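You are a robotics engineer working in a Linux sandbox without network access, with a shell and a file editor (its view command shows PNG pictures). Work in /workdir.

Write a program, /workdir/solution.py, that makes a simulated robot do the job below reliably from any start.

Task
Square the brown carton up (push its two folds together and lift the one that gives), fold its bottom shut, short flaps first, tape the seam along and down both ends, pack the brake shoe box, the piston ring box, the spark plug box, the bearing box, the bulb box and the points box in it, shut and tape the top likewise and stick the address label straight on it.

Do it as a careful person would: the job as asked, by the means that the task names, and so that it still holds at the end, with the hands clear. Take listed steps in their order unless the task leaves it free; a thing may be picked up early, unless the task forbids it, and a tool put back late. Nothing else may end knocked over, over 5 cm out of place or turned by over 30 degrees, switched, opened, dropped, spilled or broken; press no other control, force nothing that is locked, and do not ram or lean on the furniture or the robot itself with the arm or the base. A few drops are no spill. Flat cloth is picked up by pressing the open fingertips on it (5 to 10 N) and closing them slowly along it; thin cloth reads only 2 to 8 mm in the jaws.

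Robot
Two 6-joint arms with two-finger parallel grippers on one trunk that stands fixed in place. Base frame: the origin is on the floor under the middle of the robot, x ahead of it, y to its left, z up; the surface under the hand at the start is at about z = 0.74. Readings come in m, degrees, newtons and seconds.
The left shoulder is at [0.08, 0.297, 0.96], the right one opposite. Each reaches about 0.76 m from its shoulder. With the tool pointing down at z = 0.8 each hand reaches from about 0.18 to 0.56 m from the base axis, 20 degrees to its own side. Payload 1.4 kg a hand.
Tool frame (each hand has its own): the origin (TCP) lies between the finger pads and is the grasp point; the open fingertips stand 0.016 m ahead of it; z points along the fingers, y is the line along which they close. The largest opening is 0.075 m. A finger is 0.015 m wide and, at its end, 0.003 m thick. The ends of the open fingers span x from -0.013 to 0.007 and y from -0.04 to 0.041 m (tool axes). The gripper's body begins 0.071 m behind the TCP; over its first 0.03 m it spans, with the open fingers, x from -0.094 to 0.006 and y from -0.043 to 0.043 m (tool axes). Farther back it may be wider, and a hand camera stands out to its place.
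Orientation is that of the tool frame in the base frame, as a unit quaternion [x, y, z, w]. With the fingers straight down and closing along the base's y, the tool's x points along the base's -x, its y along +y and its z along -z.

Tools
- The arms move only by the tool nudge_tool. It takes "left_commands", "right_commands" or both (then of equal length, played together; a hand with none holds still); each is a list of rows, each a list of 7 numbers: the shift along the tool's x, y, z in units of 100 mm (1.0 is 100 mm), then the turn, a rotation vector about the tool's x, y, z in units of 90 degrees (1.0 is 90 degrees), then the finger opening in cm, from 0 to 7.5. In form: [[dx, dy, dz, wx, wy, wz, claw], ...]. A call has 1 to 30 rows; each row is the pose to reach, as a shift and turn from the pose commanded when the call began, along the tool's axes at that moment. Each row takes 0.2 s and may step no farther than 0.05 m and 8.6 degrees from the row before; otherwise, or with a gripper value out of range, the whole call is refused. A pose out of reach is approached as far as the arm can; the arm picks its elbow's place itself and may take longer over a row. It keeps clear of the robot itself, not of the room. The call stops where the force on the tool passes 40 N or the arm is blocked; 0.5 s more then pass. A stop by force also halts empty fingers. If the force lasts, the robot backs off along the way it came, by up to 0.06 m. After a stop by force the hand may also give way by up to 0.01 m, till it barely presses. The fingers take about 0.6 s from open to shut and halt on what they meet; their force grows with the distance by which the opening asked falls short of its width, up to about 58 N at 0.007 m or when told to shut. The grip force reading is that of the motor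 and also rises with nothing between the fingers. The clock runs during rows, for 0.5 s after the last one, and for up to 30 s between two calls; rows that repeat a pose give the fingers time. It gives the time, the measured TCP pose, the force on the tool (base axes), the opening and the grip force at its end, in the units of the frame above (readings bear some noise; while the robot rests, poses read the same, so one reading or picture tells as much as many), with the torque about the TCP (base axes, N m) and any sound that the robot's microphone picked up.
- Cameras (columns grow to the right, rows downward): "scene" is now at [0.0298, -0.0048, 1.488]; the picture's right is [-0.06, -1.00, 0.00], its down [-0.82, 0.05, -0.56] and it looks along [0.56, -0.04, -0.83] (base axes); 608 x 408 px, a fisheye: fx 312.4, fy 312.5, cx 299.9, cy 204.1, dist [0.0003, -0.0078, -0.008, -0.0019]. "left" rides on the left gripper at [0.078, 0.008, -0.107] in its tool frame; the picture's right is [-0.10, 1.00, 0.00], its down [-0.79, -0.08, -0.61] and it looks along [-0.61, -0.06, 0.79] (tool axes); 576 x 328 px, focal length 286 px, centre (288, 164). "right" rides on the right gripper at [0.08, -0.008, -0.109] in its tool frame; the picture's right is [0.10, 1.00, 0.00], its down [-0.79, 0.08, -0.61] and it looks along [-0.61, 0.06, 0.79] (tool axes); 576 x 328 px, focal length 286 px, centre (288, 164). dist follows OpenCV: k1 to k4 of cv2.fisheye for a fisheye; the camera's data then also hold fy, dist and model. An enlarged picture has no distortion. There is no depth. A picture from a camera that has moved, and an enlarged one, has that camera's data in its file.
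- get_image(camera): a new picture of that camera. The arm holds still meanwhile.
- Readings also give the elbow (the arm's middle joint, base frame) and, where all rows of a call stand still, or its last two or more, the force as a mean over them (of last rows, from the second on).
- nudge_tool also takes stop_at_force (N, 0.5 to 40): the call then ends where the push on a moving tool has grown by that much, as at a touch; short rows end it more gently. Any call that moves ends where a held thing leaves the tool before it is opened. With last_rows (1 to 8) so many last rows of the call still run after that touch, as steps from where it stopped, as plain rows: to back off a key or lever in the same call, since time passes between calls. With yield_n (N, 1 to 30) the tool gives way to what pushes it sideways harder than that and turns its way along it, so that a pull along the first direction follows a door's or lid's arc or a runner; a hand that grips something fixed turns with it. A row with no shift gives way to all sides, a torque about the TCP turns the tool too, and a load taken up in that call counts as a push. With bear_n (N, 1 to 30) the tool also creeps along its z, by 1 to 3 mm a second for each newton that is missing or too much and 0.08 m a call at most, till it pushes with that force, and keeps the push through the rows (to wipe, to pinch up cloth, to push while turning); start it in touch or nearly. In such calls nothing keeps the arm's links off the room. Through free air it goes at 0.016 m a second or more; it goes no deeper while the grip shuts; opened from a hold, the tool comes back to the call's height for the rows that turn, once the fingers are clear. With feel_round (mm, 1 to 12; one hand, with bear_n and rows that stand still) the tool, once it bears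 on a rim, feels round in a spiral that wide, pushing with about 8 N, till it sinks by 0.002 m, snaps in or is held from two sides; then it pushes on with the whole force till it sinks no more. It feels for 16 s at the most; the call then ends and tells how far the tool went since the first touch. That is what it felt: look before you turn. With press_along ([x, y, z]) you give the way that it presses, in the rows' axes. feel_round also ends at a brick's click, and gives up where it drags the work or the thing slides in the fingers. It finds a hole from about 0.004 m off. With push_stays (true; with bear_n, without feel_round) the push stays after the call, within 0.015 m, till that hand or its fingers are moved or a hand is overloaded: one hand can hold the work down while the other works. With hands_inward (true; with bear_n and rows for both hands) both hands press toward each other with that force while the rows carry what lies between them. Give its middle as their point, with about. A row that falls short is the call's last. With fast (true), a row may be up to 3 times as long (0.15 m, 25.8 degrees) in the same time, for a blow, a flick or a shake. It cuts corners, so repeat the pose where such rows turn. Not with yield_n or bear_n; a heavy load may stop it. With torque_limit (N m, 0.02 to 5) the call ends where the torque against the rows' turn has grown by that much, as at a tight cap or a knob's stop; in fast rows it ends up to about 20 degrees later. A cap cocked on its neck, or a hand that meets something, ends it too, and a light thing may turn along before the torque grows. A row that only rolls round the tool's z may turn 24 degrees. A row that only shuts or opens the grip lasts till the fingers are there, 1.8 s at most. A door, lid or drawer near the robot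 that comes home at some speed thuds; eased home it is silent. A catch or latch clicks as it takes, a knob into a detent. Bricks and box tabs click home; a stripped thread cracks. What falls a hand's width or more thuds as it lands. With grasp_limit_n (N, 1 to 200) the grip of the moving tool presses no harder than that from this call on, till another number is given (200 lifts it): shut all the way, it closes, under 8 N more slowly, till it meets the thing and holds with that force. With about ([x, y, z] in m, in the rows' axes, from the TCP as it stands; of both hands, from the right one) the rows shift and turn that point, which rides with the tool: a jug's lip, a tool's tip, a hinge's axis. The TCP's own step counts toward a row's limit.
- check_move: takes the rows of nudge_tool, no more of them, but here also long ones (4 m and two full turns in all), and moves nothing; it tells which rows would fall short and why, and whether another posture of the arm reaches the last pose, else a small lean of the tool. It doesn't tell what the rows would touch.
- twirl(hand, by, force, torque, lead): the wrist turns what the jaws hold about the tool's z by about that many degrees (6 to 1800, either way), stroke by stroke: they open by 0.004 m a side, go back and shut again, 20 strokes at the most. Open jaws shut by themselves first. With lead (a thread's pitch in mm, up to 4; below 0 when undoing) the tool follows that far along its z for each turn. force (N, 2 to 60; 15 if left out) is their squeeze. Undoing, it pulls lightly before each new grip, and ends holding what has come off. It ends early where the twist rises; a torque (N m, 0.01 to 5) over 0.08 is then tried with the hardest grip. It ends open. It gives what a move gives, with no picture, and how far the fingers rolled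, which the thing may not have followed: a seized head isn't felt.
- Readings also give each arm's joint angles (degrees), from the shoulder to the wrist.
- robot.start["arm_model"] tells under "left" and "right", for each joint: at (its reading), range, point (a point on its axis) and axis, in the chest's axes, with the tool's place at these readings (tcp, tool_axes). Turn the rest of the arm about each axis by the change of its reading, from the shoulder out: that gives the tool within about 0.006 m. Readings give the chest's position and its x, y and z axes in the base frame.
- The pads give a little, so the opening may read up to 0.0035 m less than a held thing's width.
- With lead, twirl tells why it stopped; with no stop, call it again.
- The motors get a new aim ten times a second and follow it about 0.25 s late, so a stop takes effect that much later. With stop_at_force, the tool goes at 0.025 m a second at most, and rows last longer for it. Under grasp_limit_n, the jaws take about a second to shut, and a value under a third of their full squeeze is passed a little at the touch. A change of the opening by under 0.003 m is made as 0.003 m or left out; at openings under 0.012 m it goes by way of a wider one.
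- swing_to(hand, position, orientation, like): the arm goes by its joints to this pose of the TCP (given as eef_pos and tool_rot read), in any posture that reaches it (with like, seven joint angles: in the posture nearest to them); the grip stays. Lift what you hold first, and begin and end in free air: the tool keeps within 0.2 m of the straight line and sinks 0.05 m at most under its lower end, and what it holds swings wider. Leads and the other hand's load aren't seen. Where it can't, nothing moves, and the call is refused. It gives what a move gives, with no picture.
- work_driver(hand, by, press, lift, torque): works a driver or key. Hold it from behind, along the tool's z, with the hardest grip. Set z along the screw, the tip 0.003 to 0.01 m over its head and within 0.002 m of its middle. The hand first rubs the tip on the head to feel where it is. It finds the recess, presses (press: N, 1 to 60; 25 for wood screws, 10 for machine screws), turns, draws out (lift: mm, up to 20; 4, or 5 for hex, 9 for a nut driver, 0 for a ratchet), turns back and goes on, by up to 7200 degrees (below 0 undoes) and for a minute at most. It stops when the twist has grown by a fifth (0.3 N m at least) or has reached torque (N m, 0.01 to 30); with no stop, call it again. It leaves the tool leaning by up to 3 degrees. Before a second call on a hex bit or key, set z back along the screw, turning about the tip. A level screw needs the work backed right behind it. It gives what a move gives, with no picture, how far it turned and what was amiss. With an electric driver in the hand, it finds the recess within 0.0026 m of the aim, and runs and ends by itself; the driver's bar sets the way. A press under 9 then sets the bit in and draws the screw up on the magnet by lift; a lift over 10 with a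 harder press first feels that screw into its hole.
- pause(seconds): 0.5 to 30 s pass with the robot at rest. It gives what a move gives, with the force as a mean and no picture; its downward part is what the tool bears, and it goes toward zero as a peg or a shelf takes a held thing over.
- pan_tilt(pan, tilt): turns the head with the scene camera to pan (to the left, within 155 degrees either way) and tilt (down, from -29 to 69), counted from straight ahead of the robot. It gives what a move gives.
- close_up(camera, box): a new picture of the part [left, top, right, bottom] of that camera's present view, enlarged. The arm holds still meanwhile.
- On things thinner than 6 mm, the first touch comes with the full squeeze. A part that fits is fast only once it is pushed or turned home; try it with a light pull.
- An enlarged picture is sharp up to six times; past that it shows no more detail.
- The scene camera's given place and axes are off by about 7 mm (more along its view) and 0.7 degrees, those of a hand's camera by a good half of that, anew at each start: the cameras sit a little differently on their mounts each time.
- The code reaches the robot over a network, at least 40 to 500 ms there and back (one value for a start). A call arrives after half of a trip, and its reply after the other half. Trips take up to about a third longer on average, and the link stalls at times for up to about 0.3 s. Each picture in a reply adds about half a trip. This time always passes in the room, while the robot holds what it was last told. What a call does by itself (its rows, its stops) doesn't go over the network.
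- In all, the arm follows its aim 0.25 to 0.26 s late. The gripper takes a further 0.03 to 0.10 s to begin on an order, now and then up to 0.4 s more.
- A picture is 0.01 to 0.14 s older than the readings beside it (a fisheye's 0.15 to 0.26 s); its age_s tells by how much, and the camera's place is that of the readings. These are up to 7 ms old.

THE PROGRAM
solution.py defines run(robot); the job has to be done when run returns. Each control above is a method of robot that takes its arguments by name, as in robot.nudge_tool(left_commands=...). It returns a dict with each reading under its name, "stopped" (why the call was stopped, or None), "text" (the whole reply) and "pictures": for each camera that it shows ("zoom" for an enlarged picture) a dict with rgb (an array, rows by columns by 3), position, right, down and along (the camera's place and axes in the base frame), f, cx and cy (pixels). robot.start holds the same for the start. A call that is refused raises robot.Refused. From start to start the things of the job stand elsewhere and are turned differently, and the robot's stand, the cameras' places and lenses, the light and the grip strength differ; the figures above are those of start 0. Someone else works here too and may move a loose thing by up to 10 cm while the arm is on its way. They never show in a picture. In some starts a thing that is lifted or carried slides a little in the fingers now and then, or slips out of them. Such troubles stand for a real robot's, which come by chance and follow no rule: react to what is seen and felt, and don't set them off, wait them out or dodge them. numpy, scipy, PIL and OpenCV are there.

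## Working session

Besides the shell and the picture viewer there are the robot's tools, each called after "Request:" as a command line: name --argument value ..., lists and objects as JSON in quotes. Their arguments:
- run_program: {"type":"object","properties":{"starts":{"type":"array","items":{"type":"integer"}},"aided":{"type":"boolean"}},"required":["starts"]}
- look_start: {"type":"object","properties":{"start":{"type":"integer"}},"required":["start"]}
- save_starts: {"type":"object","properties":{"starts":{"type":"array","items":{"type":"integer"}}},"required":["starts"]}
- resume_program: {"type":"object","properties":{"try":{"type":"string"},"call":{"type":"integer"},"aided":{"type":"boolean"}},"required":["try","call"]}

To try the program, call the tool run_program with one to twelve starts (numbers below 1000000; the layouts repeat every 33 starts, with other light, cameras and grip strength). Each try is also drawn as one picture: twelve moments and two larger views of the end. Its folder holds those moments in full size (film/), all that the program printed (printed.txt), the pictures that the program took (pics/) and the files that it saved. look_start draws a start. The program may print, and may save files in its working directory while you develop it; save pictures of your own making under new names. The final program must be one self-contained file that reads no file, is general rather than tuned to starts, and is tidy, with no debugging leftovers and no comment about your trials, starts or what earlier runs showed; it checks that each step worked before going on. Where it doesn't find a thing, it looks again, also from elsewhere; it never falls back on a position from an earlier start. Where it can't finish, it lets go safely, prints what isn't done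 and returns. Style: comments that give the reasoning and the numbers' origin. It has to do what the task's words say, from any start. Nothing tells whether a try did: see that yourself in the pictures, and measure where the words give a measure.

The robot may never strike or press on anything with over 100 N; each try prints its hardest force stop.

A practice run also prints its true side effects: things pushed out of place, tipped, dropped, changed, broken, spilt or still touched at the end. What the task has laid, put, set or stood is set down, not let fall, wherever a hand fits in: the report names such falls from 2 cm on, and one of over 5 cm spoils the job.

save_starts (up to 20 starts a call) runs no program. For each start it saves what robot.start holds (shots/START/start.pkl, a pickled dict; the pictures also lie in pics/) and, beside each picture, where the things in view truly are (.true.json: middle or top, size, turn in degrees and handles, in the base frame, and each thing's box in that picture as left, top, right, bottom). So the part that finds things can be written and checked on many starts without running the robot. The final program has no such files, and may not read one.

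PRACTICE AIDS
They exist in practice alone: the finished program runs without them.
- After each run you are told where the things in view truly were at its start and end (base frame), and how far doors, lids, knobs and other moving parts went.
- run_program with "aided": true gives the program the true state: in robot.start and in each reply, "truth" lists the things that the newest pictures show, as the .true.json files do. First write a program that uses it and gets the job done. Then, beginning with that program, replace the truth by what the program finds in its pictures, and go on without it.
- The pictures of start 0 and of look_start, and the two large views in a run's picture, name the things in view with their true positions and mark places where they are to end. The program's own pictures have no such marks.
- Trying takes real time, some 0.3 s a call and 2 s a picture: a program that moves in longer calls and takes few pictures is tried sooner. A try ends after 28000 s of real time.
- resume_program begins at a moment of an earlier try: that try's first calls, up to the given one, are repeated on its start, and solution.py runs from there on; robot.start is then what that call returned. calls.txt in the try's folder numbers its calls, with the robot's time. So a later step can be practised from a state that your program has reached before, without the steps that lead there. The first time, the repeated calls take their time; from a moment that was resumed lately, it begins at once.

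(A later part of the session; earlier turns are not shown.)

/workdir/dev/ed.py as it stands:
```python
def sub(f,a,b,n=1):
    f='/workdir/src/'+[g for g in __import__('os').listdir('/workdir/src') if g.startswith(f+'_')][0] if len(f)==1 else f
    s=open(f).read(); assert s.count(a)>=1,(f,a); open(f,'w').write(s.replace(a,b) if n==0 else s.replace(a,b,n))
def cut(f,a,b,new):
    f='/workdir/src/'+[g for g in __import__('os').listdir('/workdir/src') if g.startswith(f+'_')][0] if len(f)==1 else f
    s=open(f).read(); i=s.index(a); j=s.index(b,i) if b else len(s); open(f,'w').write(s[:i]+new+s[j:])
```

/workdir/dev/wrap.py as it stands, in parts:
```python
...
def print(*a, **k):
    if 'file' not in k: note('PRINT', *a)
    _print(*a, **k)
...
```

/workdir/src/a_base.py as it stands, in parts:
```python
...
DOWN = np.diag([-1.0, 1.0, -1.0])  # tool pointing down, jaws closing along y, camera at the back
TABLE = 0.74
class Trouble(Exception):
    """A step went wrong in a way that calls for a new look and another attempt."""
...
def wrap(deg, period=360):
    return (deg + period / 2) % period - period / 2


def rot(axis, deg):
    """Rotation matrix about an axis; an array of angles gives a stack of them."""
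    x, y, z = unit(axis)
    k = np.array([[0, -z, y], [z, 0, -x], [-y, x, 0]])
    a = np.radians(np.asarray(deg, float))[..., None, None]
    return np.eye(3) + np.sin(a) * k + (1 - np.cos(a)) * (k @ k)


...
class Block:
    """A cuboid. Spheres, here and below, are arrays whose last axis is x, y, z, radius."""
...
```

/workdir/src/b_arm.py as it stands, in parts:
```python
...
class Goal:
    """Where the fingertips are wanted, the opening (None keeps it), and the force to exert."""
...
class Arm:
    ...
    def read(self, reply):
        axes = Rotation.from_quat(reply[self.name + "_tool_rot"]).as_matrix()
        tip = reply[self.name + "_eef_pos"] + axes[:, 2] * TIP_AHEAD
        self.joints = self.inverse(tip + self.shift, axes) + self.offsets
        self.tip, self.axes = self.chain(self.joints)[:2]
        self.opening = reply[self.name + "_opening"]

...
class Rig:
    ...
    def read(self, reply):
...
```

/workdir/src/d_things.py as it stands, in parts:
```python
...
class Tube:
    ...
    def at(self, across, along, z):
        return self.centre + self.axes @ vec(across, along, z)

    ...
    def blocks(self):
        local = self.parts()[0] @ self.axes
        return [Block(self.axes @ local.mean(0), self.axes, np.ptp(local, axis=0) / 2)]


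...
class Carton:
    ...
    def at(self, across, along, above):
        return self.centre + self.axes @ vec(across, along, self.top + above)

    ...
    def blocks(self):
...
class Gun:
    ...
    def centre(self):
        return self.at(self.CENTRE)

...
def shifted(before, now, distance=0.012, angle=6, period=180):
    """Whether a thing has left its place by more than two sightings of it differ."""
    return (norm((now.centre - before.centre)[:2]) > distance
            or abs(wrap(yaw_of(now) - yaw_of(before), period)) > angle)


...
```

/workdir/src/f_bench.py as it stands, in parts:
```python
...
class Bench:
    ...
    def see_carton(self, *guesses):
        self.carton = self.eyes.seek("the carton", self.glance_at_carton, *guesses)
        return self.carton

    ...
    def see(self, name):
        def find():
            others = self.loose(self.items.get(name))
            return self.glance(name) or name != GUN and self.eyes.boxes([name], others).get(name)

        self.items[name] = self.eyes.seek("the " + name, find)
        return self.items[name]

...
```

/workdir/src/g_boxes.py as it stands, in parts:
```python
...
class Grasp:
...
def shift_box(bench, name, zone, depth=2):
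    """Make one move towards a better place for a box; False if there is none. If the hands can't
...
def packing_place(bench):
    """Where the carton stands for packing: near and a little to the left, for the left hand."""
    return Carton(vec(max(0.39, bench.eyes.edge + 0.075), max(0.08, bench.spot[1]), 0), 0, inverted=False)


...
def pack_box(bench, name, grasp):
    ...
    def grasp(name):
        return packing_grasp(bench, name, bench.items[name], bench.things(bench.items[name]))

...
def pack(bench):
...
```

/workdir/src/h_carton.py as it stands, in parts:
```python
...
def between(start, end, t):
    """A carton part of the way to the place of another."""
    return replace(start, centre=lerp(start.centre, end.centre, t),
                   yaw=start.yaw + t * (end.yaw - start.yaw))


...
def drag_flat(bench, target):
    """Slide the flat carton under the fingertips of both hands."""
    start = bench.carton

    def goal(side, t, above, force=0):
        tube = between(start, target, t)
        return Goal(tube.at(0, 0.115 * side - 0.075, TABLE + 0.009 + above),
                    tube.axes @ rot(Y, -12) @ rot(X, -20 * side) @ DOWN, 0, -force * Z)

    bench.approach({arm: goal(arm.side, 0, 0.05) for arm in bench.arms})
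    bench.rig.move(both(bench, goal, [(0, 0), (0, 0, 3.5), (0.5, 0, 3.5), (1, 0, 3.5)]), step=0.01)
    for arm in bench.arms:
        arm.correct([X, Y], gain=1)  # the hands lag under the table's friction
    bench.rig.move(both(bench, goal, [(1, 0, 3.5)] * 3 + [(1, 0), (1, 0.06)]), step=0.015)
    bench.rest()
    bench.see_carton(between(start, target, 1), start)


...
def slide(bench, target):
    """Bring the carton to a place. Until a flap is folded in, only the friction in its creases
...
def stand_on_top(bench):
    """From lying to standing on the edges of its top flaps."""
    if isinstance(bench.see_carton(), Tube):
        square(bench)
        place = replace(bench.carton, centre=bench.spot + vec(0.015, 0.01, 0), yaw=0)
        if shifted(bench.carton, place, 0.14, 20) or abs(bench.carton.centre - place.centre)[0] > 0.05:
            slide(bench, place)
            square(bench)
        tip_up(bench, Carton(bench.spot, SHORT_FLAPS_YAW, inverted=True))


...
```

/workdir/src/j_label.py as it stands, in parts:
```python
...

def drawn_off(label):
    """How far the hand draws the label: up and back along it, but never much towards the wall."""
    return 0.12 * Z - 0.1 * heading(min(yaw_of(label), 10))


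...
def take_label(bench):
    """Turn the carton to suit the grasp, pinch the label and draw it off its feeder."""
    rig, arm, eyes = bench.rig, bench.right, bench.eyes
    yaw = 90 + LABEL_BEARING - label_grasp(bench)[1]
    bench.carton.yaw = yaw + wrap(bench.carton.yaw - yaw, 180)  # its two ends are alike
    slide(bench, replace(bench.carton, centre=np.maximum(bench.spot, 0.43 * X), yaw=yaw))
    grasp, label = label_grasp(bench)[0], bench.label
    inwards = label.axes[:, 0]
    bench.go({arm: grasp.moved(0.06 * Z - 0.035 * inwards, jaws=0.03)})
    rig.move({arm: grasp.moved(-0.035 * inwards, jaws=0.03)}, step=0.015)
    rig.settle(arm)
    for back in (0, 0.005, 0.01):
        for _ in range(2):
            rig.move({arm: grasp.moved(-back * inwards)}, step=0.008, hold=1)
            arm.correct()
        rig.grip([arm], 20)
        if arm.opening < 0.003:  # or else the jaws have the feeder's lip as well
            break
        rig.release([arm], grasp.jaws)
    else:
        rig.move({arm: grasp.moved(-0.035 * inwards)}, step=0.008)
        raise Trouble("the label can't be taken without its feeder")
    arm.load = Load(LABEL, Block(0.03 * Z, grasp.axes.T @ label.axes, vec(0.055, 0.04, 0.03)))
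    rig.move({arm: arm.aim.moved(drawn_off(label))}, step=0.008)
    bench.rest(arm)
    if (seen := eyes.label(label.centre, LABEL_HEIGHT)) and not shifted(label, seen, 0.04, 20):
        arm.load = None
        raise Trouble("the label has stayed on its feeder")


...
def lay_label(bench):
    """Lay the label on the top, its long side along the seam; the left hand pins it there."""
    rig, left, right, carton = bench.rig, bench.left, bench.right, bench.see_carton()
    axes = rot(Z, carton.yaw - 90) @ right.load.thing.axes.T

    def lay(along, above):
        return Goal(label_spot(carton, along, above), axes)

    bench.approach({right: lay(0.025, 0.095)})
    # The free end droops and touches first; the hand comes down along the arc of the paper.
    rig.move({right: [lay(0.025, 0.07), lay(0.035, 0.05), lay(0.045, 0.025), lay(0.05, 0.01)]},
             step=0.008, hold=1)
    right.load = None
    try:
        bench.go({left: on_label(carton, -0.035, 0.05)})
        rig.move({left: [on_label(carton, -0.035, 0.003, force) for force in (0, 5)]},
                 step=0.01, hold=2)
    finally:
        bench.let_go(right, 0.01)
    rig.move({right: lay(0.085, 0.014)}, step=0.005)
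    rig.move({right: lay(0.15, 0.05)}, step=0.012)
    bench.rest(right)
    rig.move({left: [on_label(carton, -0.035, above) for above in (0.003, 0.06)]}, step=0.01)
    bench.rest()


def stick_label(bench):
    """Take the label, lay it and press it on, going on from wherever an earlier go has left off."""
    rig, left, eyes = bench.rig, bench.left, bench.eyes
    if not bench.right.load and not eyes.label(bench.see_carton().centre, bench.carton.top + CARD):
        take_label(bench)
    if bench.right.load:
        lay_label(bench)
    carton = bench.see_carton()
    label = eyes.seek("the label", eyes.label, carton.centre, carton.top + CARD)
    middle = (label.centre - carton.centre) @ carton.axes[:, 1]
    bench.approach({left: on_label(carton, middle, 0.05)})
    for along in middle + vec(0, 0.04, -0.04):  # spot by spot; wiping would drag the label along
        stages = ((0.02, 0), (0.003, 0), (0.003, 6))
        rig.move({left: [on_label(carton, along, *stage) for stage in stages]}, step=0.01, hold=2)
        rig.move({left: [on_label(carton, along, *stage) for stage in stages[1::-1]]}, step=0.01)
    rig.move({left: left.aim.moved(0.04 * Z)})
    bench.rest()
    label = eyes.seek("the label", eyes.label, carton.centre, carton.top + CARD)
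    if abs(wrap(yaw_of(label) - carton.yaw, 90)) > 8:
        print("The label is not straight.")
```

```bash
cd /workdir/dev; cat > e_.py <<'E'
exec(open('/workdir/dev/ed.py').read())
sub('j','''    bench.carton.yaw = yaw + wrap(bench.carton.yaw - yaw, 180)  # its two ends are alike
''','')
sub('j','''def drawn_off(label):''','''def see_top(bench):
    """The shut carton. Its two ends are alike; take it with its y axis towards the robot."""
    carton = bench.see_carton()
    carton.yaw = 145 + wrap(carton.yaw - 145, 180)
    return carton


def drawn_off(label):''')
sub('j','bench.right, bench.see_carton()','bench.right, see_top(bench)')
sub('j','''    carton = bench.see_carton()
    label = eyes''','''    carton = see_top(bench)
    label = eyes''')
sub('h','''    start = bench.carton

    def goal(side, t, above, force=0):
        tube = between(start, target, t)
        return Goal(tube.at(0, 0.115 * side - 0.075, TABLE + 0.009 + above),
                    tube.axes @ rot(Y, -12) @ rot(X, -20 * side) @ DOWN, 0, -force * Z)
''','''    start = bench.carton
    tilt = np.interp(start.centre[0], (0.28, 0.38), (-6, 12))  # near by, the cameras need the room

    def goal(side, t, above, force=0):
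        tube = between(start, target, t)
        return Goal(tube.at(0, 0.115 * side - 0.075, TABLE + 0.009 + above),
                    tube.axes @ rot(Y, -tilt) @ rot(X, -20 * side) @ DOWN, 0, -force * Z)
''')
sub('h','''    if isinstance(bench.see_carton(), Tube):
        place = packing_place(bench)''','''    if isinstance(bench.see_carton(), Tube):
        place = replace(bench.carton, centre=bench.spot + 0.02 * X, yaw=0)
        if shifted(bench.carton, place, 0.08, 15) or abs(bench.carton.centre - place.centre)[0] > 0.03:
            slide(bench, place)
        place = packing_place(bench)''')
E
python e_.py; grep -n "^def shifted" -A8 ../src/d_things.py; grep -a "PRINT" ../runs/122_start60/log.txt | head -2; n=$(grep -a "PRINT" ../runs/122_start60/log.txt | head -1 | awk '{print $1}'); C=150 ./m 122_start60 $((n-16)) $((n+12))
```

```text
164:def shifted(before, now, distance=0.012, angle=6, period=180):
165-    """Whether a thing has left its place by more than two sightings of it differ."""
166-    return (norm((now.centre - before.centre)[:2]) > distance
167-            or abs(wrap(yaw_of(now) - yaw_of(before), period)) > angle)
168-
169-
170-def wall_at(y):
171-    return Block(vec(0.5, y - 0.2, 1), np.eye(3), vec(1, 0.2, 1))
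172-
455  910.4 PRINT the spark plug box is not in the hand; trying again
482  932.6 PRINT the spark plug box is not to be seen; trying again
440 carton Carton [.38 .083 .75 2.625 1.25 0. 1.25 1.25] T[.534 .089 .792] y1 t90
441 l [.346 .119 .908] e[-1 -2 4] o36.7 
442 l [.345 .135 .848] e[1 -3 2] o36.7 
443 l [.342 .154 .79] e[2 -2 0] o36.7 
444 l [.343 .155 .789] e[3 -2 -1] o44.9 
445 l [.351 .11 .949] e[0 8 -10] r7 o44.9 
447 carton Carton [.38 .082 .75 2.625 1.25 0. 2.5 2.5] T[.534 .089 .792] y1 t90
448 spark plug box [.37 .319 .753] y-2 err [-2. -1. 0.] 0
448 > pack_box spark plug box
448 > take_box spark plug box
450 spark plug box [.371 .319 .753] y-2 err [-1. -1. 0.] 0
451 l [.349 .322 .795] e[2 3 2] o49.9 
452 l [.347 .32 .793] e[0 1 0] o49.9 
453 l [.349 .32 .754] e[2 1 1] o49.9 
454 l [.348 .319 .753] e[1 -1 0] 
455 l [.348 .319 .753] e[1 -1 0] o49.9 
455 PRINT the spark plug box is not in the hand; trying again
456 l [.348 .319 .753] e[0 0 0] o49.9 r [.506 -.298 1.121] e[0 0 0] 
457 l [.337 .319 .787] e[-4 0 -5] o49.9 
461 carton Carton [.38 .083 1. 1.688 1.25 0. 10. 1.25] T[.534 .089 .792] y1 t90
463 spark plug box None
```

```bash
cd /workdir; cat src/g_boxes.py
```

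```text
# ------------------------------------------------------------------------------------------ boxes

@dataclass
class Berth:
    """A box's place in the carton and how it is held for it.

    The hand fits into the carton only upright and in its near half, and its camera stops it 4 cm
    above the floor. So a box is taken by its near end with the fingers tilted forwards: with the
    hand upright again, its far end reaches down to the floor.
    """

    along: float  # where along the carton
    lean: float  # of the hand towards the nearer end wall, to keep its body off it
    floor: float  # the height of what it is put on, above the carton's floor
    tilt: float  # of the fingers when they take it
    height: float  # of the fingertips above its underside
    inset: float  # of the fingertips from its near end


# The low boxes go to the ends and the stack to the middle, which leaves the short flaps room to be
# bent in past level.
BERTHS = {
    "spark plug box": Berth(-0.077, -18, 0, 20, 0.013, 0.022),
    "points box": Berth(0.075, 18, 0, 20, 0.011, 0.018),
    "brake shoe box": Berth(-0.032, 0, 0, 10, 0.019, 0.026),
    "bulb box": Berth(0.026, 0, 0, 10, 0.021, 0.02),
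    "bearing box": Berth(0, 0, 0.038, 0, 0.009, 0.02),
    "piston ring box": Berth(0, 0, 0.06, 0, 0.007, 0.02),
}
BOX_GRIP = 20  # N: holds the heaviest box by its end, and dents none


@dataclass
class Grasp:
    """A way to take a box across its y, or with arrays for fields, many ways."""

    box: Block
    tilt: float  # of the fingers, towards the box's x
    inset: float
    height: float
    lean: float = 0.0  # the jaws may be out of level and askew; shutting, they bring the box round
    skew: float = 0.0

    @property
    def jaws(self):
        return min(WIDE, 2 * self.box.half[1] + 0.024)

    def pose(self):
        box, inset, height = self.box, np.array(self.inset)[..., None], np.array(self.height)[..., None]
        return (box.centre + (inset - box.half[0]) * box.axes[..., 0] + (height - box.half[2]) * Z,
                box.axes @ rot(Z, self.skew) @ rot(X, self.lean) @ rot(Y, -self.tilt) @ DOWN)

    def ease(self, bench, arm, things):
        return bench.ease_from_above(arm, *self.pose(), things, self.jaws)

    def pick(self, index):
        return replace(self, **{key: value[index] for key, value in vars(self).items()
                                if isinstance(value, np.ndarray)})


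def facings(box):
    """The box with its x along each way from which the jaws can span it."""
    turns = [Block(box.centre, box.axes @ rot(Z, 90 * k), box.half[[k % 2, 1 - k % 2, 2]])
             for k in range(4)]
    return [turn for turn in turns if 2 * turn.half[1] < WIDE - 0.015]


def packing_grasp(bench, name, box, things):
    """The left hand's grasp for putting a box in its berth, or None if it lies awkwardly."""
    berth, found = BERTHS[name], [(0.6, None)]
    tilts = np.arange(-5.0, min(berth.tilt + 21, 31), 5)
    for facing in facings(box):
        if facing.half[0] >= facing.half[1] and facing.axes[0, 0] > -0.3:
            grasps = Grasp(facing, tilts, berth.inset, berth.height)
            ease = grasps.ease(bench, bench.left, things)
            merit = np.minimum(ease, 1.1) - 0.01 * abs(tilts - berth.tilt) * (ease > 0.9)
            found.append((merit.max(), grasps.pick(merit.argmax())))
    return max(found, key=lambda f: f[0])[1]


def carrying_grasps(bench, box, things):
    """The plainest grasp for each arm, facing and tilt, the best first."""
    found = []
    for arm, facing in product(bench.arms, facings(box)):
        half = facing.half
        # Tilted beyond 50 degrees for reach, the hand has to stay high, or its camera would touch.
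        tilt, depth = np.c_[grid(range(-10, 51, 4), half[2:]),
                            grid(range(52, 59, 2), {half[2], 0.009, 0.0065})]
        k, inset, lean, skew = grid(range(len(tilt)), (0.009, 0.014, 0.022, min(half[0], 0.04)),
                                    (-16, -7, 0, 7, 16), (-20, -10, 0, 10, 20))
        tilt, depth = tilt[k.astype(int)], depth[k.astype(int)]
        grasps = Grasp(facing, tilt, inset, 0, lean, skew)
        rise = grasps.jaws / 2 * abs(sin(lean))
        grasps.height = np.maximum(0.005 + 0.007 * abs(sin(tilt)) + rise, 2 * half[2] - depth)
        # How far below the box's top, and beyond its near end, the worse placed finger is.
        depth = 2 * half[2] - grasps.height - rise
        overlap = inset - half[1] * abs(sin(skew) / cos(skew))
        ease = grasps.ease(bench, arm, things)
        usable = (ease > 0.3) & (depth > 0.006) & (overlap > 0.008)
        merit = (np.minimum(ease, 1.2) - 0.006 * abs(tilt) - 0.02 * abs(lean) - 0.02 * abs(skew)
                 + np.minimum(overlap / half[0], 0.7) + np.minimum(depth / 0.01, 1)
                 - 0.2 * (half[0] < half[1]))
        for low in range(-10, 59, 12):
            if (group := np.flatnonzero(usable & (tilt >= low) & (tilt < low + 12))).size:
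                best = group[merit[group].argmax()]
                found.append((merit[best], arm, grasps.pick(best)))
    return sorted(found, key=lambda f: -f[0])


def take_box(bench, arm, name, grasp):
    rig, box, goal = bench.rig, grasp.box, Goal(*grasp.pose(), grasp.jaws)
    bench.descend(arm, name, goal)
    if grasp.inset < 0.015:  # so little of it between the pads may not bear it: draw it nearer first
        rig.grip([arm], BOX_GRIP)
        goal, start, along = arm.aim, arm.tip, box.axes[:, 0]
        rig.move({arm: goal.moved(-0.017 * along)}, step=0.005, hold=1)
        box = replace(box, centre=box.centre + along * ((arm.tip - start) @ along))
        rig.release([arm], grasp.jaws)
        rig.move({arm: replace(goal, jaws=None)}, step=0.005, hold=1)
    axes = (rot(Y, -grasp.tilt) @ DOWN).T
    centre = axes @ ((box.centre - arm.tip) @ box.axes * (1, 0, 1))  # the jaws centre it
    bench.lift(arm, Load(name, Block(centre, axes, box.half), box, 2 * box.half[1]), BOX_GRIP)


def free_places(bench, box, things, spacing):
    """A stack of places at which a box and the fingers beside it keep a spacing from all else."""
    edge, cell = bench.eyes.edge, 0.005
    xs, ys = np.arange(edge - 0.1, 0.85, cell), np.arange(-0.25, 0.8, cell)
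    cells = grid(xs, ys, [TABLE + 0.004], [0]).T.reshape(len(xs), len(ys), 4)
    room = np.min([thing.gap(cells) for thing in things] + [cells[..., 0] - edge + spacing], 0)
    x, y, yaw = grid(np.arange(edge + 0.04, 0.68, 0.015), np.arange(-0.1, 0.64, 0.015),
                     range(-105, 106, 15))
    centres, axes = np.c_[x, y, x * 0 + TABLE + box.half[2]], rot(Z, yaw)
    footprint = grid(np.linspace(-1, 1, 7), np.linspace(-1, 1, 5), [0]) * (box.half + 0.014 * Y)[:, None]
    covered = (centres[..., None] + axes @ footprint)[:, :2] - vec(xs[0], ys[0])[:, None]
    free = room[tuple(np.rint(covered / cell).astype(int).swapaxes(0, 1))].min(1) > spacing
    return Block(centres[free], axes[free], box.half)


def awkwardness(bench, place, zone):
    """How bad a place, or each of a stack, is for a box that the left hand is to pack: in metres
    from the best one, which is straight ahead of the left arm with the box pointing at it."""
    askew = bearing(place.axes[..., 0]) - bearing(place.centre - bench.left.base)
    askew = wrap(askew + 90 * (place.half[0] < place.half[1]), 90 if np.ptp(place.half[:2]) == 0 else 180)
    return (norm(place.centre[..., :2] - (0.42, 0.38)) + 0.001 * abs(askew)
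            + 0.5 * intrudes(place, zone))


def intrudes(place, zone):
    points = grid(np.linspace(-1, 1, 5), (-1, 0, 1), [0]).T * place.half
    points = place.centre[..., None, :] + points @ np.swapaxes(place.axes, -1, -2)
    spheres = np.concatenate([points, 0 * points[..., :1]], -1)
    return np.any([part.gap(spheres).min(-1) < 0 for part in zone], 0)


def carry_box(bench, name, zone, spacing):
    """Carry a box out of the zone to where it can be taken for packing, or else part of the way.
    False if no arm can make it lie better than it does."""
    box = bench.items[name]
    things = bench.things(box)
    later = bench.things(box, bench.carton) + packing_place(bench).blocks()

    def cost(place):
        return awkwardness(bench, place, zone) + 0.3 * (not packing_grasp(bench, name, place, later))

    bar, plan = cost(box) - 0.04, None
    grasps = carrying_grasps(bench, box, things)
    for merit, arm, grasp in grasps[:8]:
        handicap = 0.3 * (grasps[0][0] - merit)
        places = free_places(bench, grasp.box, things, spacing)
        rough = awkwardness(bench, places, zone) + handicap
        reached = slack(arm.inverse(*replace(grasp, box=places, lean=0, skew=0).pose())) > 8
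        reached &= (norm(places.centre - box.centre) > 0.02) | (
            abs(wrap(bearing(places.axes[..., 0]) - yaw_of(grasp.box))) > 14)  # worth the while
        order = [k for k in np.argsort(rough) if reached[k] and rough[k] < bar][:900]
        places = Block(places.centre[order], places.axes[order], places.half)
        ease = replace(grasp, box=places, lean=0, skew=0).ease(bench, arm, things)
        for k in np.flatnonzero(ease > min(0.7, grasp.height / 0.02))[:40]:
            place = Block(places.centre[k], places.axes[k], places.half)
            if rough[order[k]] < bar and (full := cost(place) + handicap) < bar:
                bar, plan = full, (arm, grasp, place)
    if plan:
        arm, grasp, place = plan
        take_box(bench, arm, name, grasp)
        bench.put_down(arm, place)
        if place.half[0] < place.half[1]:
            bench.items[name] = lying(place.centre, yaw_of(place) + 90, box.half)
    return bool(plan)


def turn_box(bench, name):
    """Push one end of a far box that lies crosswise, so that its other end swings towards the arm.
    Pushed at an end, a bar turns about the point 0.21 of its length past its middle."""
    box = bench.items[name]
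    things, half = bench.things(box), box.half
    tilt, roll = grid(range(10, 71, 5), range(-90, 91, 30))
    found = [(0.5, None, None)]
    for arm in bench.arms:
        out = bearing(box.centre - arm.base)
        askew = wrap(out - yaw_of(box), 180)
        if abs(askew) < 30 or half[0] < 0.03 or norm((box.centre - arm.base)[:2]) < 0.48:
            continue
        sense, pivot = np.sign(askew), box.centre - 0.42 * half[0] * heading(out - askew)
        yaws = out - np.linspace(askew, 15 * sense, 6)
        stages = [lying(pivot + 0.42 * half[0] * heading(yaw), yaw, half) for yaw in yaws]
        tips = [stage.centre + stage.axes @ vec(half[0] - 0.01, -sense * (half[1] + gap), 0.013 - half[2])
                for stage, gap in zip(stages[:1] + stages + stages[-1:], (0.02, *[0.002] * 6, 0.015))]
        axes = tilted(out, tilt, roll)
        ease = np.minimum(bench.ease_from_above(arm, tips[0], axes, things + [box], 0),
                          bench.ease_from_above(arm, tips[-2], axes, things, 0))
        merit = np.minimum(ease, 1.2) - 0.003 * tilt - 0.001 * abs(roll)
        if min(part.gap(stages[-1].points()).min() for part in bench.fixtures) > 0:
            found.append((merit.max(), arm, [Goal(tip, axes[merit.argmax()], 0) for tip in tips], stages))
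    _, arm, path, *stages = max(found, key=lambda f: f[0])
    if arm:
        bench.descend(arm, name, path[0])
        bench.rig.move({arm: path[1:]}, step=0.006)
        bench.items[name] = stages[0][-1]
        bench.rig.move({arm: path[-1].moved(0.07 * Z)})
    return bool(arm)


def shift_box(bench, name, zone, depth=2):
    """Make one move towards a better place for a box; False if there is none. If the hands can't
    get at it, first move one of those that lie before it."""
    box = bench.see(name)
    if (any(carry_box(bench, name, zone, spacing) for spacing in (0.019, 0.01))
            or turn_box(bench, name)):
        bench.rest()
        return bool(bench.see(name))
    out = bearing(box.centre - bench.left.base)
    lane = lying(box.centre - 0.07 * heading(out), out, vec(0.15, 0.085, 0.05))
    others = sorted((other for other in bench.boxes()
                     if depth and other != name and intrudes(bench.items[other], [lane])),
                    key=lambda other: norm(bench.items[other].centre - lane.centre))
    return any(shift_box(bench, other, zone + [lane], depth - 1) for other in others)


def packing_place(bench):
    """Where the carton stands for packing: near and a little to the left, for the left hand."""
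    return Carton(vec(max(0.39, bench.eyes.edge + 0.075), max(0.08, bench.spot[1]), 0), 0, inverted=False)


def squaring_place(bench):
    """Where the flat carton is squared: the right hand needs room between it and the gun."""
    return Tube(vec(bench.spot[0] + 0.025, max(0.02, beside_gun(bench) + 0.34), 0), 0, 0)


def make_room(bench):
    """Clear the boxes from where the carton will be squared and turned, and from behind there."""
    x, y = squaring_place(bench).centre[:2]
    left = packing_place(bench).centre[1] + 0.11
    zone = [lying((0.5, left - 0.4), 0, vec(0.4, 0.4, 0.05)),
            lying((x - 0.01, max(y + 0.19, left + 0.04) - 0.4), 0, vec(0.16, 0.4, 0.05)),
            lying((x + 0.045, y + 0.15), 0, vec(0.06, 0.1, 0.05))]  # the left hand lies low here
    # Boxes are put down 5 mm clear of the zone, so that one put a little short may stay.
    wider = [replace(part, half=part.half + 0.005) for part in zone]
    moves = dict.fromkeys(BOXES, 3)  # at worst the carton will push a box aside
    while amiss := [name for name in BOXES if moves[name] and intrudes(bench.items[name], zone)]:
        name = min(amiss, key=lambda name: norm(bench.items[name].centre - bench.left.base))
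        moves[name] = moves[name] - 1 if bench.attempt(shift_box, name, wider) else 0


def pack_box(bench, name, grasp):
    rig, arm, berth, carton = bench.rig, bench.left, BERTHS[name], bench.carton
    take_box(bench, arm, name, grasp)
    held = arm.load.thing
    axes = carton.axes @ rot(X, berth.lean) @ rot(Y, 3) @ DOWN
    # The box ends 10 mm from the near wall, and the hand's body as far from the far one.
    hangs = -(held.corners() @ axes[2]).min()
    height = max(TABLE + 2 * CARD + berth.floor + hangs, 0.785 + 0.0003 * abs(berth.lean))
    inside = Goal(carton.at(-0.038, berth.along, 0) * FLAT + height * Z, axes)
    clear = carton.top + FLAP + 0.015 + hangs

    def at(z):
        return inside.moved(axes[:, 2] * (z - height) / axes[2, 2])

    bench.approach({arm: at(clear)})
    bench.check_hold(arm)
    for z in np.linspace(clear, height, 4)[1:]:
        rig.move({arm: at(z)}, step=0.012, turn=4, hold=1)
        arm.correct([X, Y] if z < height + 0.01 else np.eye(3))
    bench.let_go(arm, arm.load.width + 0.007)
    rig.move({arm: at(clear)}, step=0.015)
    bench.rest(arm)


def pack_next(bench):
    """Pack a box that lies handy, or else make one lie so. The stack comes last."""
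    slide(bench, packing_place(bench))
    lowest = min(BERTHS[name].floor for name in bench.boxes())
    names = sorted((name for name in bench.boxes() if BERTHS[name].floor == lowest),
                   key=lambda name: norm(bench.items[name].centre - bench.left.base))

    def grasp(name):
        return packing_grasp(bench, name, bench.items[name], bench.things(bench.items[name]))

    name = next(filter(grasp, names), names[0])
    bench.see(name)
    if grasp(name):
        pack_box(bench, name, grasp(name))
    else:
        carton = bench.carton.blocks()[0]  # the carton hides what lies close behind it
        zone = [Block(carton.centre + 0.08 * X, carton.axes, carton.half + (0.1, 0.03, 0))]
        if not any(shift_box(bench, name, zone) for name in names):
            raise Trouble(f"the {name} can't be got at")


def pack(bench):
    for _ in range(4 * len(BOXES)):
        if not bench.boxes():
            return
        bench.attempt(pack_next)
    raise Trouble("the boxes don't come to hand")
```

```bash
cd /workdir/dev; grep -a "PRINT\|=====" ../runs/122_start54/log.txt | cut -c1-90 | sed -n '10,24p'; n=$(grep -a "PRINT.*bearing" ../runs/122_start54/log.txt | head -1 | awk '{print $1}'); C=150 ./m 122_start54 $((n-14)) $((n+22))
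```

```text
434  782.5 ===== 9 packing the boxes real 765
542  950.0 PRINT the hand does not get down to the brake shoe box; trying again
579  997.0 PRINT the brake shoe box is not in the hand; trying again
627 1055.5 PRINT the hand does not get down to the brake shoe box; trying again
698 1165.3 PRINT the bearing box is not in the hand; trying again
734 1213.0 PRINT the bearing box is not in the hand; trying again
759 1249.4 PRINT the bearing box is not in the hand; trying again
797 1299.4 PRINT the bearing box is not in the hand; trying again
848 1365.1 PRINT the bearing box is not in the hand; trying again
854 1375.1 ===== 9 packing the boxes real 1215
901 1428.4 PRINT the hand does not get down to the bearing box; trying again
937 1477.4 PRINT the bearing box is not in the hand; trying again
1045 1641.6 ===== 10 folding the short top flaps real 1409
1074 1690.5 ===== 11 folding the long top flaps real 1458
1117 1782.3 ===== 12 taping the top real 1540
684 l [.685 .424 .791] e[-1 0 0] 
685 l [.696 .426 .769] e[10 3 18] r3 
686 l [0.7 .427 .767] e[14 3 16] r5 
687 l [.697 .427 .766] e[11 3 15] r7 
688 l [.683 .424 .781] e[-3 1 -10] 
689 l [.682 .427 .781] e[-1 -4 -10] 
690 l [.681 .43 .785] e[-2 -1 -6] 
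691 l [.681 .43 .79] e[-2 0 -1] 
692 l [.686 .431 0.8] e[3 1 9] 
693 l [.685 .431 .794] e[2 1 3] 
694 l [.688 .432 .767] e[5 2 16] 
695 l [.684 .432 .756] e[1 1 5] 
696 l [.683 .431 .753] e[0 1 2] 
697 l [.683 .432 .751] e[0 2 0] 
698 l [.687 .425 .753] e[4 -5 2] 
698 PRINT the bearing box is not in the hand; trying again
699 l [.687 .424 .754] e[1 -1 1] r [.503 -.302 1.128] e[0 -1 0] 
700 l [.677 .423 .784] e[2 1 -6] 
704 carton Carton [.391 .079 -1. 3. 2.5 2.5 5. 15.] T[.545 .078 .792] y-1 t90
705 bearing box [0.7 .429 .751] y117 err [-8. -3. 0.] -0
705 > shift_box bearing box
706 bearing box [0.7 .429 .751] y117 err [-8. -3. 0.] -0
706 > carry_box bearing box
706 > take_box bearing box
708 bearing box [0.7 .429 .751] y117 err [-8. -3. 0.] 0
709 l [.701 .431 .804] e[5 4 13] 
710 l [.692 .427 .781] e[-4 0 -10] 
711 l [.695 .426 .788] e[-1 -1 -3] 
712 l [.696 .427 .791] e[0 0 0] 
713 l [.705 .428 .772] e[9 1 21] 
714 l [.707 .429 .771] e[11 2 20] r4 
715 l [.706 .429 .77] e[10 2 19] r5 
716 l [.692 .426 .779] e[-4 -1 -12] 
717 l [.692 .429 .78] e[-1 -4 -11] 
718 l [.69 .433 .783] e[-2 0 -8] 
719 l [.695 .434 .793] e[2 1 2] 
720 l [.694 .434 .792] e[1 0 1] 
```

```bash
cd /workdir/dev; cat > e_.py <<'E'
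exec(open('/workdir/dev/ed.py').read())
cut('g','''    bench.see(name)
    if grasp(name):''','''def pack(bench):''','''    carton = bench.carton.blocks()[0]  # the carton hides what lies close behind it
    zone = [Block(carton.centre + 0.08 * X, carton.axes, carton.half + (0.1, 0.045, 0))]
    try:
        bench.see(name)
    except Trouble as trouble:
        print(f"{trouble}; moving the carton aside")
    else:
        if grasp(name):
            return pack_box(bench, name, grasp(name))
        if any(shift_box(bench, other, zone) for other in names):
            return
    # The box may be hidden by the carton, or lie too close to it for the hand.
    slide(bench, replace(bench.carton, centre=bench.spot - 0.02 * Y, yaw=-70))
    if not shift_box(bench, name, zone):
        raise Trouble(f"the {name} can't be got at")


''')
E
cat ed.py; python e_.py; sed -n '/^def pack_next/,$p' ../src/g_boxes.py | tail -16; grep -a "PRINT\|=====" ../runs/122_start62/log.txt | cut -c1-90 | sed -n '6,24p'; python tp.py 122_start62 0 | cut -c1-110 | head -70
```

```text
def sub(f,a,b,n=1):
    f='/workdir/src/'+[g for g in __import__('os').listdir('/workdir/src') if g.startswith(f+'_')][0] if len(f)==1 else f
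    s=open(f).read(); assert s.count(a)>=1,(f,a); open(f,'w').write(s.replace(a,b) if n==0 else s.replace(a,b,n))
def cut(f,a,b,new):
    f='/workdir/src/'+[g for g in __import__('os').listdir('/workdir/src') if g.startswith(f+'_')][0] if len(f)==1 else f
    s=open(f).read(); i=s.index(a); j=s.index(b,i) if b else len(s); open(f,'w').write(s[:i]+new+s[j:])
        if any(shift_box(bench, other, zone) for other in names):
            return
    # The box may be hidden by the carton, or lie too close to it for the hand.
    slide(bench, replace(bench.carton, centre=bench.spot - 0.02 * Y, yaw=-70))
    if not shift_box(bench, name, zone):
        raise Trouble(f"the {name} can't be got at")


def pack(bench):
    for _ in range(4 * len(BOXES)):
        if not bench.boxes():
            return
        bench.attempt(pack_next)
    raise Trouble("the boxes don't come to hand")


242  469.5 ===== 5 folding the long bottom flaps real 407
285  565.0 ===== 6 taping the bottom real 480
437  999.4 PRINT the tape has not been laid in one piece; trying again
448 1023.6 ===== 6 taping the bottom real 1103
475 1088.7 PRINT the carton has moved; trying again
493 1125.8 ===== 6 taping the bottom real 1203
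633 1444.3 PRINT the tape has not been laid in one piece; trying again
647 1472.7 ===== 6 taping the bottom real 1660
778 1733.0 PRINT the tape has not been laid in one piece; trying again
789 1756.6 ===== 6 taping the bottom real 2006
932 2173.4 PRINT Stopped: the tape has not been laid in one piece. Not done: taping the bo
0 n323 step6 y65 sk-3 heldT [ 19 -1 -29] [ 17 -19 -29] -3 2 L -162,-18 -146,-37 -141,-25 -137,-21 -151,-18x5 -
```

```bash
cd /workdir/dev; python tp.py 122_start62 0 | cut -c1-1200; python tp.py 122_start63 0 | cut -c1-700; cat tp.py | head -40
```

```text
0 n323 step6 y65 sk-3 heldT [ 19 -1 -29] [ 17 -19 -29] -3 2 L -162,-18 -146,-37 -141,-25 -137,-21 -151,-18x5 -150,-76 -150,-75 -151,-74 -150,-74 -141,-64 -141,-64 -140,-51 -140,-41 -153,-35 -148,-77 -148,-77 -151,-70 -138,-64 -138,-63 -137,-54 -136,-41 -150,-34 -152,-69 -137,-70 -133,-69 -131,-56 -130,-46 -130,-35 -147,-27 -147,2 -144,-7 -119,-14 -119,-14 -119,-9 -119,-21 -118,-21 -93,-20R -65,-20 -30,-20 -38,-22 -27,-20 -36,-23 -27,-21 -33,-23 -15,-20 -29,-23x-4 -13,-20 -27,-23 -14,-20 -28,-24 L 6,-18x6S -34,-21 6,-18 -36,-21 5,-18 -37,-21 18,-16 -43,-19 16,-16 -46,-19 17,-16 -47,-19 34,-13 -57,-16x7 28,-13x-7 -56,-16x6 29,-13x-6 -57,-16x7 47,-10x-4 -64,-13x8 41,-10x-7 -64,-14x8 38,-10x-8 -67,-13x8 54,-6x-7 -68,-10x11 54,-6x-11 -64,-10x11 54,-7x-13 -65,-10x13 58,-6x-10 67,-5x-7 77,-5x-6 115,-60x-20R 122,-30x4 123,-30x5 119,-35 64,-8x-33 18,-25x-30 16,-37x-27 13,-48x-24 12,-51x-23 53,-81x16 81,-75x14 107,-65x8 127,-53x7 151,-45x7 168,-39 189,-30 L 213,69
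0 n328 step6 y66 sk-3 heldT [ 8 0 -19] [ 10 -14 -22] -3 2 L -155,-38 -142,-27 -138,-17 -138,-17 -136,-16 -127,-11 -141,-8 -145,-68 -145,-68 -147,-64 -136,-64 -136,-61 -136,-48 -137,-38 -137,-29R -145,-20 -142,11 -141,7 -140,3 -120,-9 -118,-7 -116,-7 -115,-6 -114,-12 -110,-11R -80,-11R -52,-11R -26,-10R -0,-10R L 18,-7RR 31,-4 47,-1R 62,3R 73,6 75,7 78,7 89,5R 102,-25x-19 107,-12 106,-17 92,-14x-7 90,-34x6R 90,-43x5R 90,-47 91,-51 97,-58 112,-59x-7 133,-48 156,-38 176,-31 196,-25S 218,-17 L 212,67 -68,-117x-510 -67,-122x-511 -66,-145x-513 -66,-147x-512 -67,-152x-513 -31,-101x-326
"""tp.py RUN [k ...]: roller track (along, above, across in mm) in each lay_tape"""
import sys,re,glob,numpy as np
d=sorted(glob.glob('/workdir/runs/'+sys.argv[1]+'*'))[0]; ks=[int(x) for x in sys.argv[2:]]
k=-1;on=False;out=[]
for l in open(d+'/log.txt'):
    if '=====' in l: step=int(l.split()[3])
    if '> lay_tape' in l: k+=1;on=True;c=None;out.append([]);top=0.74+.101+(.076 if step==6 else .002);snd='';go=0
    elif on and ('PRINT' in l or '=====' in l): on=False
    if not on: continue
    m=re.search(r'carton Carton \[([^\]]*)\]',l)
    if m and c is None:
        v=[float(x) for x in m[1].split()];c=np.array([v[0],v[1],top]);a=np.radians(v[2]);R=np.array([[np.cos(a),-np.sin(a),0],[np.sin(a),np.cos(a),0],[0,0,1]]); out[-1].append('n%s step%d y%.0f sk%.0f'%(l.split()[0],step,v[2],v[3]))
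    if 'held gun' in l: out[-1].append('held'+re.sub(r'array|\'|[a-z(),.]| +(?= )','',l.split('held gun')[1].strip()))
    if 'heard' in l: snd=''.join(w[0].upper() for w in l.split('heard:')[1].replace(',',' ').split())
    m=re.search(r'ROLLER (\S+) m(\S+) .* f \[([^\]]*)\]',l)
    if m and go and out[-1][-1]!='L':
        f=np.array([float(x) for x in m[3].replace(',',' ').split()])@R
        out[-1][-1]+='(%s m%s f%.0f,%.0f)'%(m[1],m[2],f[1],f[2])
    m=re.search(r' ([lr]) \[([^\]]*)\] e\[([^\]]*)\] r(\d+)( F\d+)?',l)
    if m and c is not None:
        p=(np.array([float(x) for x in m[2].split()])-c)@R*1e3; e=np.array([float(x) for x in m[3].split()])@R
        if m[1]=='l': go=1; out[-1].append('L') if out[-1][-1]!='L' else 0
        elif go: out[-1].append('%.0f,%.0f%s%s'%(p[1],p[2],('x%.0f'%p[0]) if abs(p[0])>4 else '',snd)); snd=''
for i,o in enumerate(out):
    if not ks or i in ks: print(i,' '.join(o))
```

View /workdir/runs/122_start62/film.png

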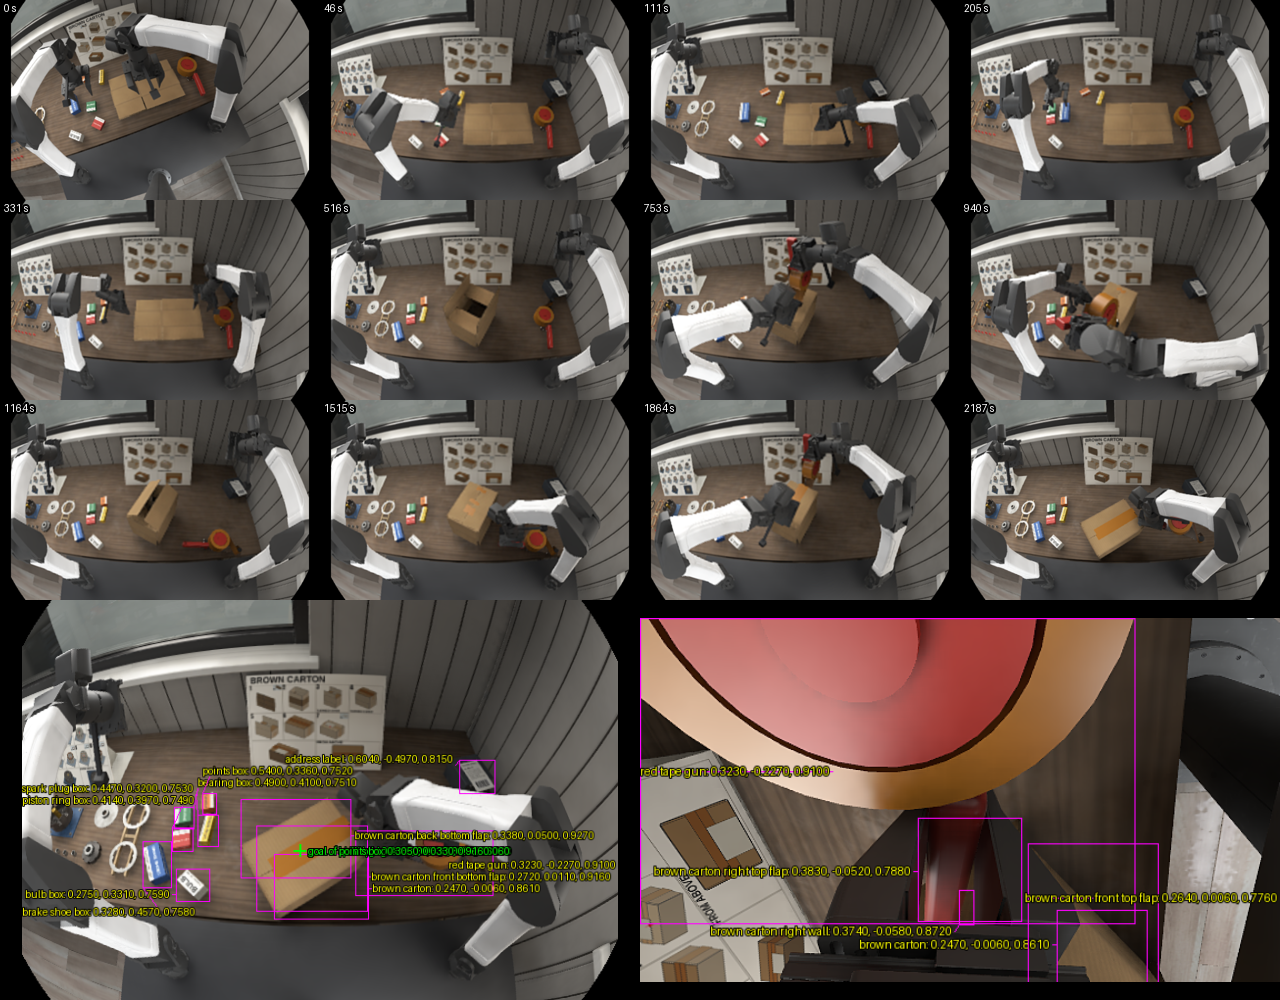

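```bash
cd /workdir/dev; grep -n "def a_held" -A14 wrap.py | cut -c1-260; grep -a -h "held gun" ../runs/122_start62/log.txt | cut -c1-200; for k in 1 2 3; do python tp.py 122_start62 $k | cut -c1-620; done
```

```text
84:def a_held(s, r, arm, h):
85-    t = D.fresh.get('red tape gun'); w = world(arm, r or h)
86-    c = D.bench.carton; e = ''
87-    if t:
88-        o = vec(*t['centre']); v = (vec(*t['handles'][0]) - o) @ c.axes; lean = np.degrees(np.arctan2(v[1], v[2]) - np.arctan2(0.016, 0.094))
89-        true = o + c.axes @ vec(-v[0] * 1.5, 0.05 * cos(lean) - 0.1415 * sin(lean), -0.05 * sin(lean) - 0.1415 * cos(lean))
90-        e = '%s %.0f %.0f' % (((w.at(Gun.ROLLER) - true) @ c.axes * 1e3).round(), lean, np.degrees(v[0] / 0.095))
91-    note('held gun', bool(r), ((w.at(Gun.ROLLER) - world(arm, h).at(Gun.ROLLER)) @ c.axes * 1e3).round(), e)
92-    overlay(D.views[-1][2], [w.band()], 'held')
93-watch(Eyes, 'carton', a_carton); watch(Eyes, 'box', a_box); watch(Eyes, 'gun', a_gun); watch(Eyes, 'label', a_label); watch(Eyes, 'held_gun', a_held)
94-watch(Eyes, 'fingertip', lambda s, r, arm: note('tip', arm.name, arm.tip, r and ((r[1] - r[0].project(arm.tip)) / r[0].scale(arm.tip) * 1e3).round(1)))
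95-_move = Rig.move
96-def move(s, paths, *a, **k):
97-    first = next(iter(paths.values()))
98-    if D.trace and isinstance(first, list):
325  666.7 held gun True [ 19.  -1. -29.] [ 17. -19. -29.] -3 2
470 1076.6 held gun True [ 65.  -1. -19.] [ 16. -20. -20.] -4 -9
519 1186.7 held gun True [ 29.  -1. -26.] [ 16. -18. -26.] -4 -3
672 1531.0 held gun True [ 17.  -0. -29.] [ 16. -20. -29.] -4 2
812 1811.4 held gun True [ 18.  -1. -30.] [ 18. -20. -30.] -4 1
1 n468 step6 y63 sk0 heldT [ 65 -1 -19] [ 16 -20 -20] -4 -9 L
2 n517 step6 y64 sk-4 heldT [ 29 -1 -26] [ 16 -18 -26] -4 -3 L -157,-24 -147,-35 -143,-23 -135,-16 -151,-14 -151,-75 -151,-75 -153,-67 -141,-66 -140,-63 -140,-48 -140,-39 -140,-31 -157,-22x4 -150,-72 -149,-72 -149,-72 -152,-66 -138,-64 -137,-61 -136,-45 -135,-38 -157,-29x5 -150,-73 -151,-72 -152,-68 -135,-66 -131,-59 -130,-42 -130,-40 -129,-38 -150,-32x5 -148,6x5 -144,-9 -146,-1 -121,-9 -119,-9 -123,1x5 -122,-6 -120,-19 -118,-19 -93,-18R -62,-18 -66,-19 -58,-18 -62,-19 -57,-18 -62,-20 -39,-18 -45,-20 -34,-18SR -11,-18 L 22,-16 15,-18 21,-16 8,-18 13,-17 2,-18 16,-14 -0,-16 17,-14 -0,-16 17,-14 -3,-16 29,-12 -1,-1
3 n670 step6 y66 sk-2 heldT [ 17 -0 -29] [ 16 -20 -29] -4 2 L -160,-17x5 -150,-37 -142,-18x4 -142,-18x6 -142,-18x4 -131,-17 -146,-13x-7 -154,-76 -154,-76 -152,-75 -154,-71 -145,-62R -145,-61 -145,-48 -145,-38 -157,-31 -153,-76 -153,-72 -153,-72 -152,-72 -143,-70 -142,-63 -143,-50 -142,-41 -142,-31 -157,-22x6 -153,-73 -152,-72 -152,-70 -140,-69R -136,-65 -136,-51x-4 -136,-40x-4 -152,-32 -152,4x6 -147,-16R -146,-12 -146,-5 -117,-3 -117,-3 -117,-4 -119,-1 -117,-18 -113,-17R -96,-17x8R -63,-16R -30,-16R 1,-16R L 22,-14 33,-13 29,-13 32,-12 27,-13 32,-13 26,-13R 31,-10 19,-11x5R 30,-10 21,-11 29,-10 18,-12 37,-7 16,-9
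```

```bash
cd /workdir/dev; sed -n '/^class Gun/,/^def /p' ../src/d_things.py; sed -n '/def fit(/,$p' ../src/c_view.py; ls -d ../runs/1[12]* | wc -l; du -sh ../runs | cut -f1; df -h /workdir | tail -1
```

```text
class Gun:
    """The tape gun. Its x runs from the handle to the roller and its z along the roll's axle."""

    origin: np.ndarray
    axes: np.ndarray
    HEIGHT = TABLE + 0.029  # of the origin while it lies on its side
    WEIGHT, CENTRE = 4.3, vec(0.04, 0, 0)  # from the joint torques while it is held
    ROLL, ROLL_RADIUS = vec(0.036, 0.01, 0), 0.055
    ROLLER, ROLLER_RADIUS = vec(0.1415, -0.05, 0), 0.012
    HANDLE = 0.025  # its width
    GRIP = vec(-0.05, -0.016, 0)  # on the handle, as near the roll as the fingers can go
    SPHERES = vec(*[(x, -0.016, 0, 0.016) for x in np.linspace(-0.14, -0.04, 6)],
                  *[(*(vec(0.036, 0.01, 0) + 0.029 * heading(a)), 0.028) for a in range(0, 360, 45)],
                  *[(0.1415, -0.05, z, 0.012) for z in (-0.016, 0, 0.016)],
                  *[(0.11, -0.025, z, 0.017) for z in (-0.011, 0.011)])

    @property
    def centre(self):
        return self.at(self.CENTRE)

    def at(self, point):
        return self.origin + self.axes @ point

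    def blocks(self):
        return [Block(self.at(centre), self.axes, vec(*half)) for centre, half in (
            ((-0.0875, -0.016, 0), (0.066, 0.0125, 0.012)), (self.ROLL, (0.05, 0.05, 0.027)),
            ((0.12, -0.035, 0), (0.033, 0.028, 0.027)))]

    def parts(self):
        """What shows red or orange: the handle and the roll."""
        rim = self.ROLL + self.ROLL_RADIUS * rot(Z, np.arange(0, 360, 15))[:, :, 0]
        roll = np.vstack([rim + 0.025 * Z, rim - 0.025 * Z])
        return [self.blocks()[0].corners(), self.origin + roll @ self.axes.T]

    def band(self):
        """The tape, 0.048 wide, on its way from the roll round the roller."""
        rim = self.ROLLER + self.ROLLER_RADIUS * rot(Z, np.arange(0, 360, 45))[:, :, 0]
        edge = np.vstack([rim, self.ROLL + self.ROLL_RADIUS * X])
        return self.origin + np.vstack([edge + 0.024 * Z, edge - 0.024 * Z]) @ self.axes.T

    def points(self):
        return placed(self.SPHERES, self.origin, self.axes)


def lying(point, yaw, half):
    def fit(self, weights, parts, start, scales, prior=0.0, finest=0.04):
        """Parameters for which the silhouette of parts(parameters) gathers the most weight.

        A pattern search that tries each parameter alone and in pairs, so as not to stall on a
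        ridge. With prior, straying from the start costs that share of the area per scale squared.
        """
        weights = weights.astype(np.float32)
        start, scales = np.asarray(start, float), np.asarray(scales, float)
        cost = np.asarray(prior) * self.draw(parts(start)).sum()

        def score(p):
            canvas = self.draw(parts(p))
            gathered = cv2.mean(weights, canvas)[0] * cv2.countNonZero(canvas)
            return gathered - (cost * ((p - start) / scales)**2).sum()

        single = np.eye(len(start))
        pairs = [a + sign * b for i, a in enumerate(single[:3]) for b in single[i + 1:]
                 for sign in (-1, 1)]
        best, value, size = start, score(start), 1.0
        while size > finest:
            before = value
            for direction, sign in product([*single, *pairs], (-1, 1)):
                while (tried := score(trial := best + sign * size * direction * scales)) > value:
                    best, value = trial, tried
            size *= 1 if value > before + 0.002 * abs(before) else 0.5
        return best, value


47
6.2G
/dev/vda        252G  7.7G   74G  10% /
```

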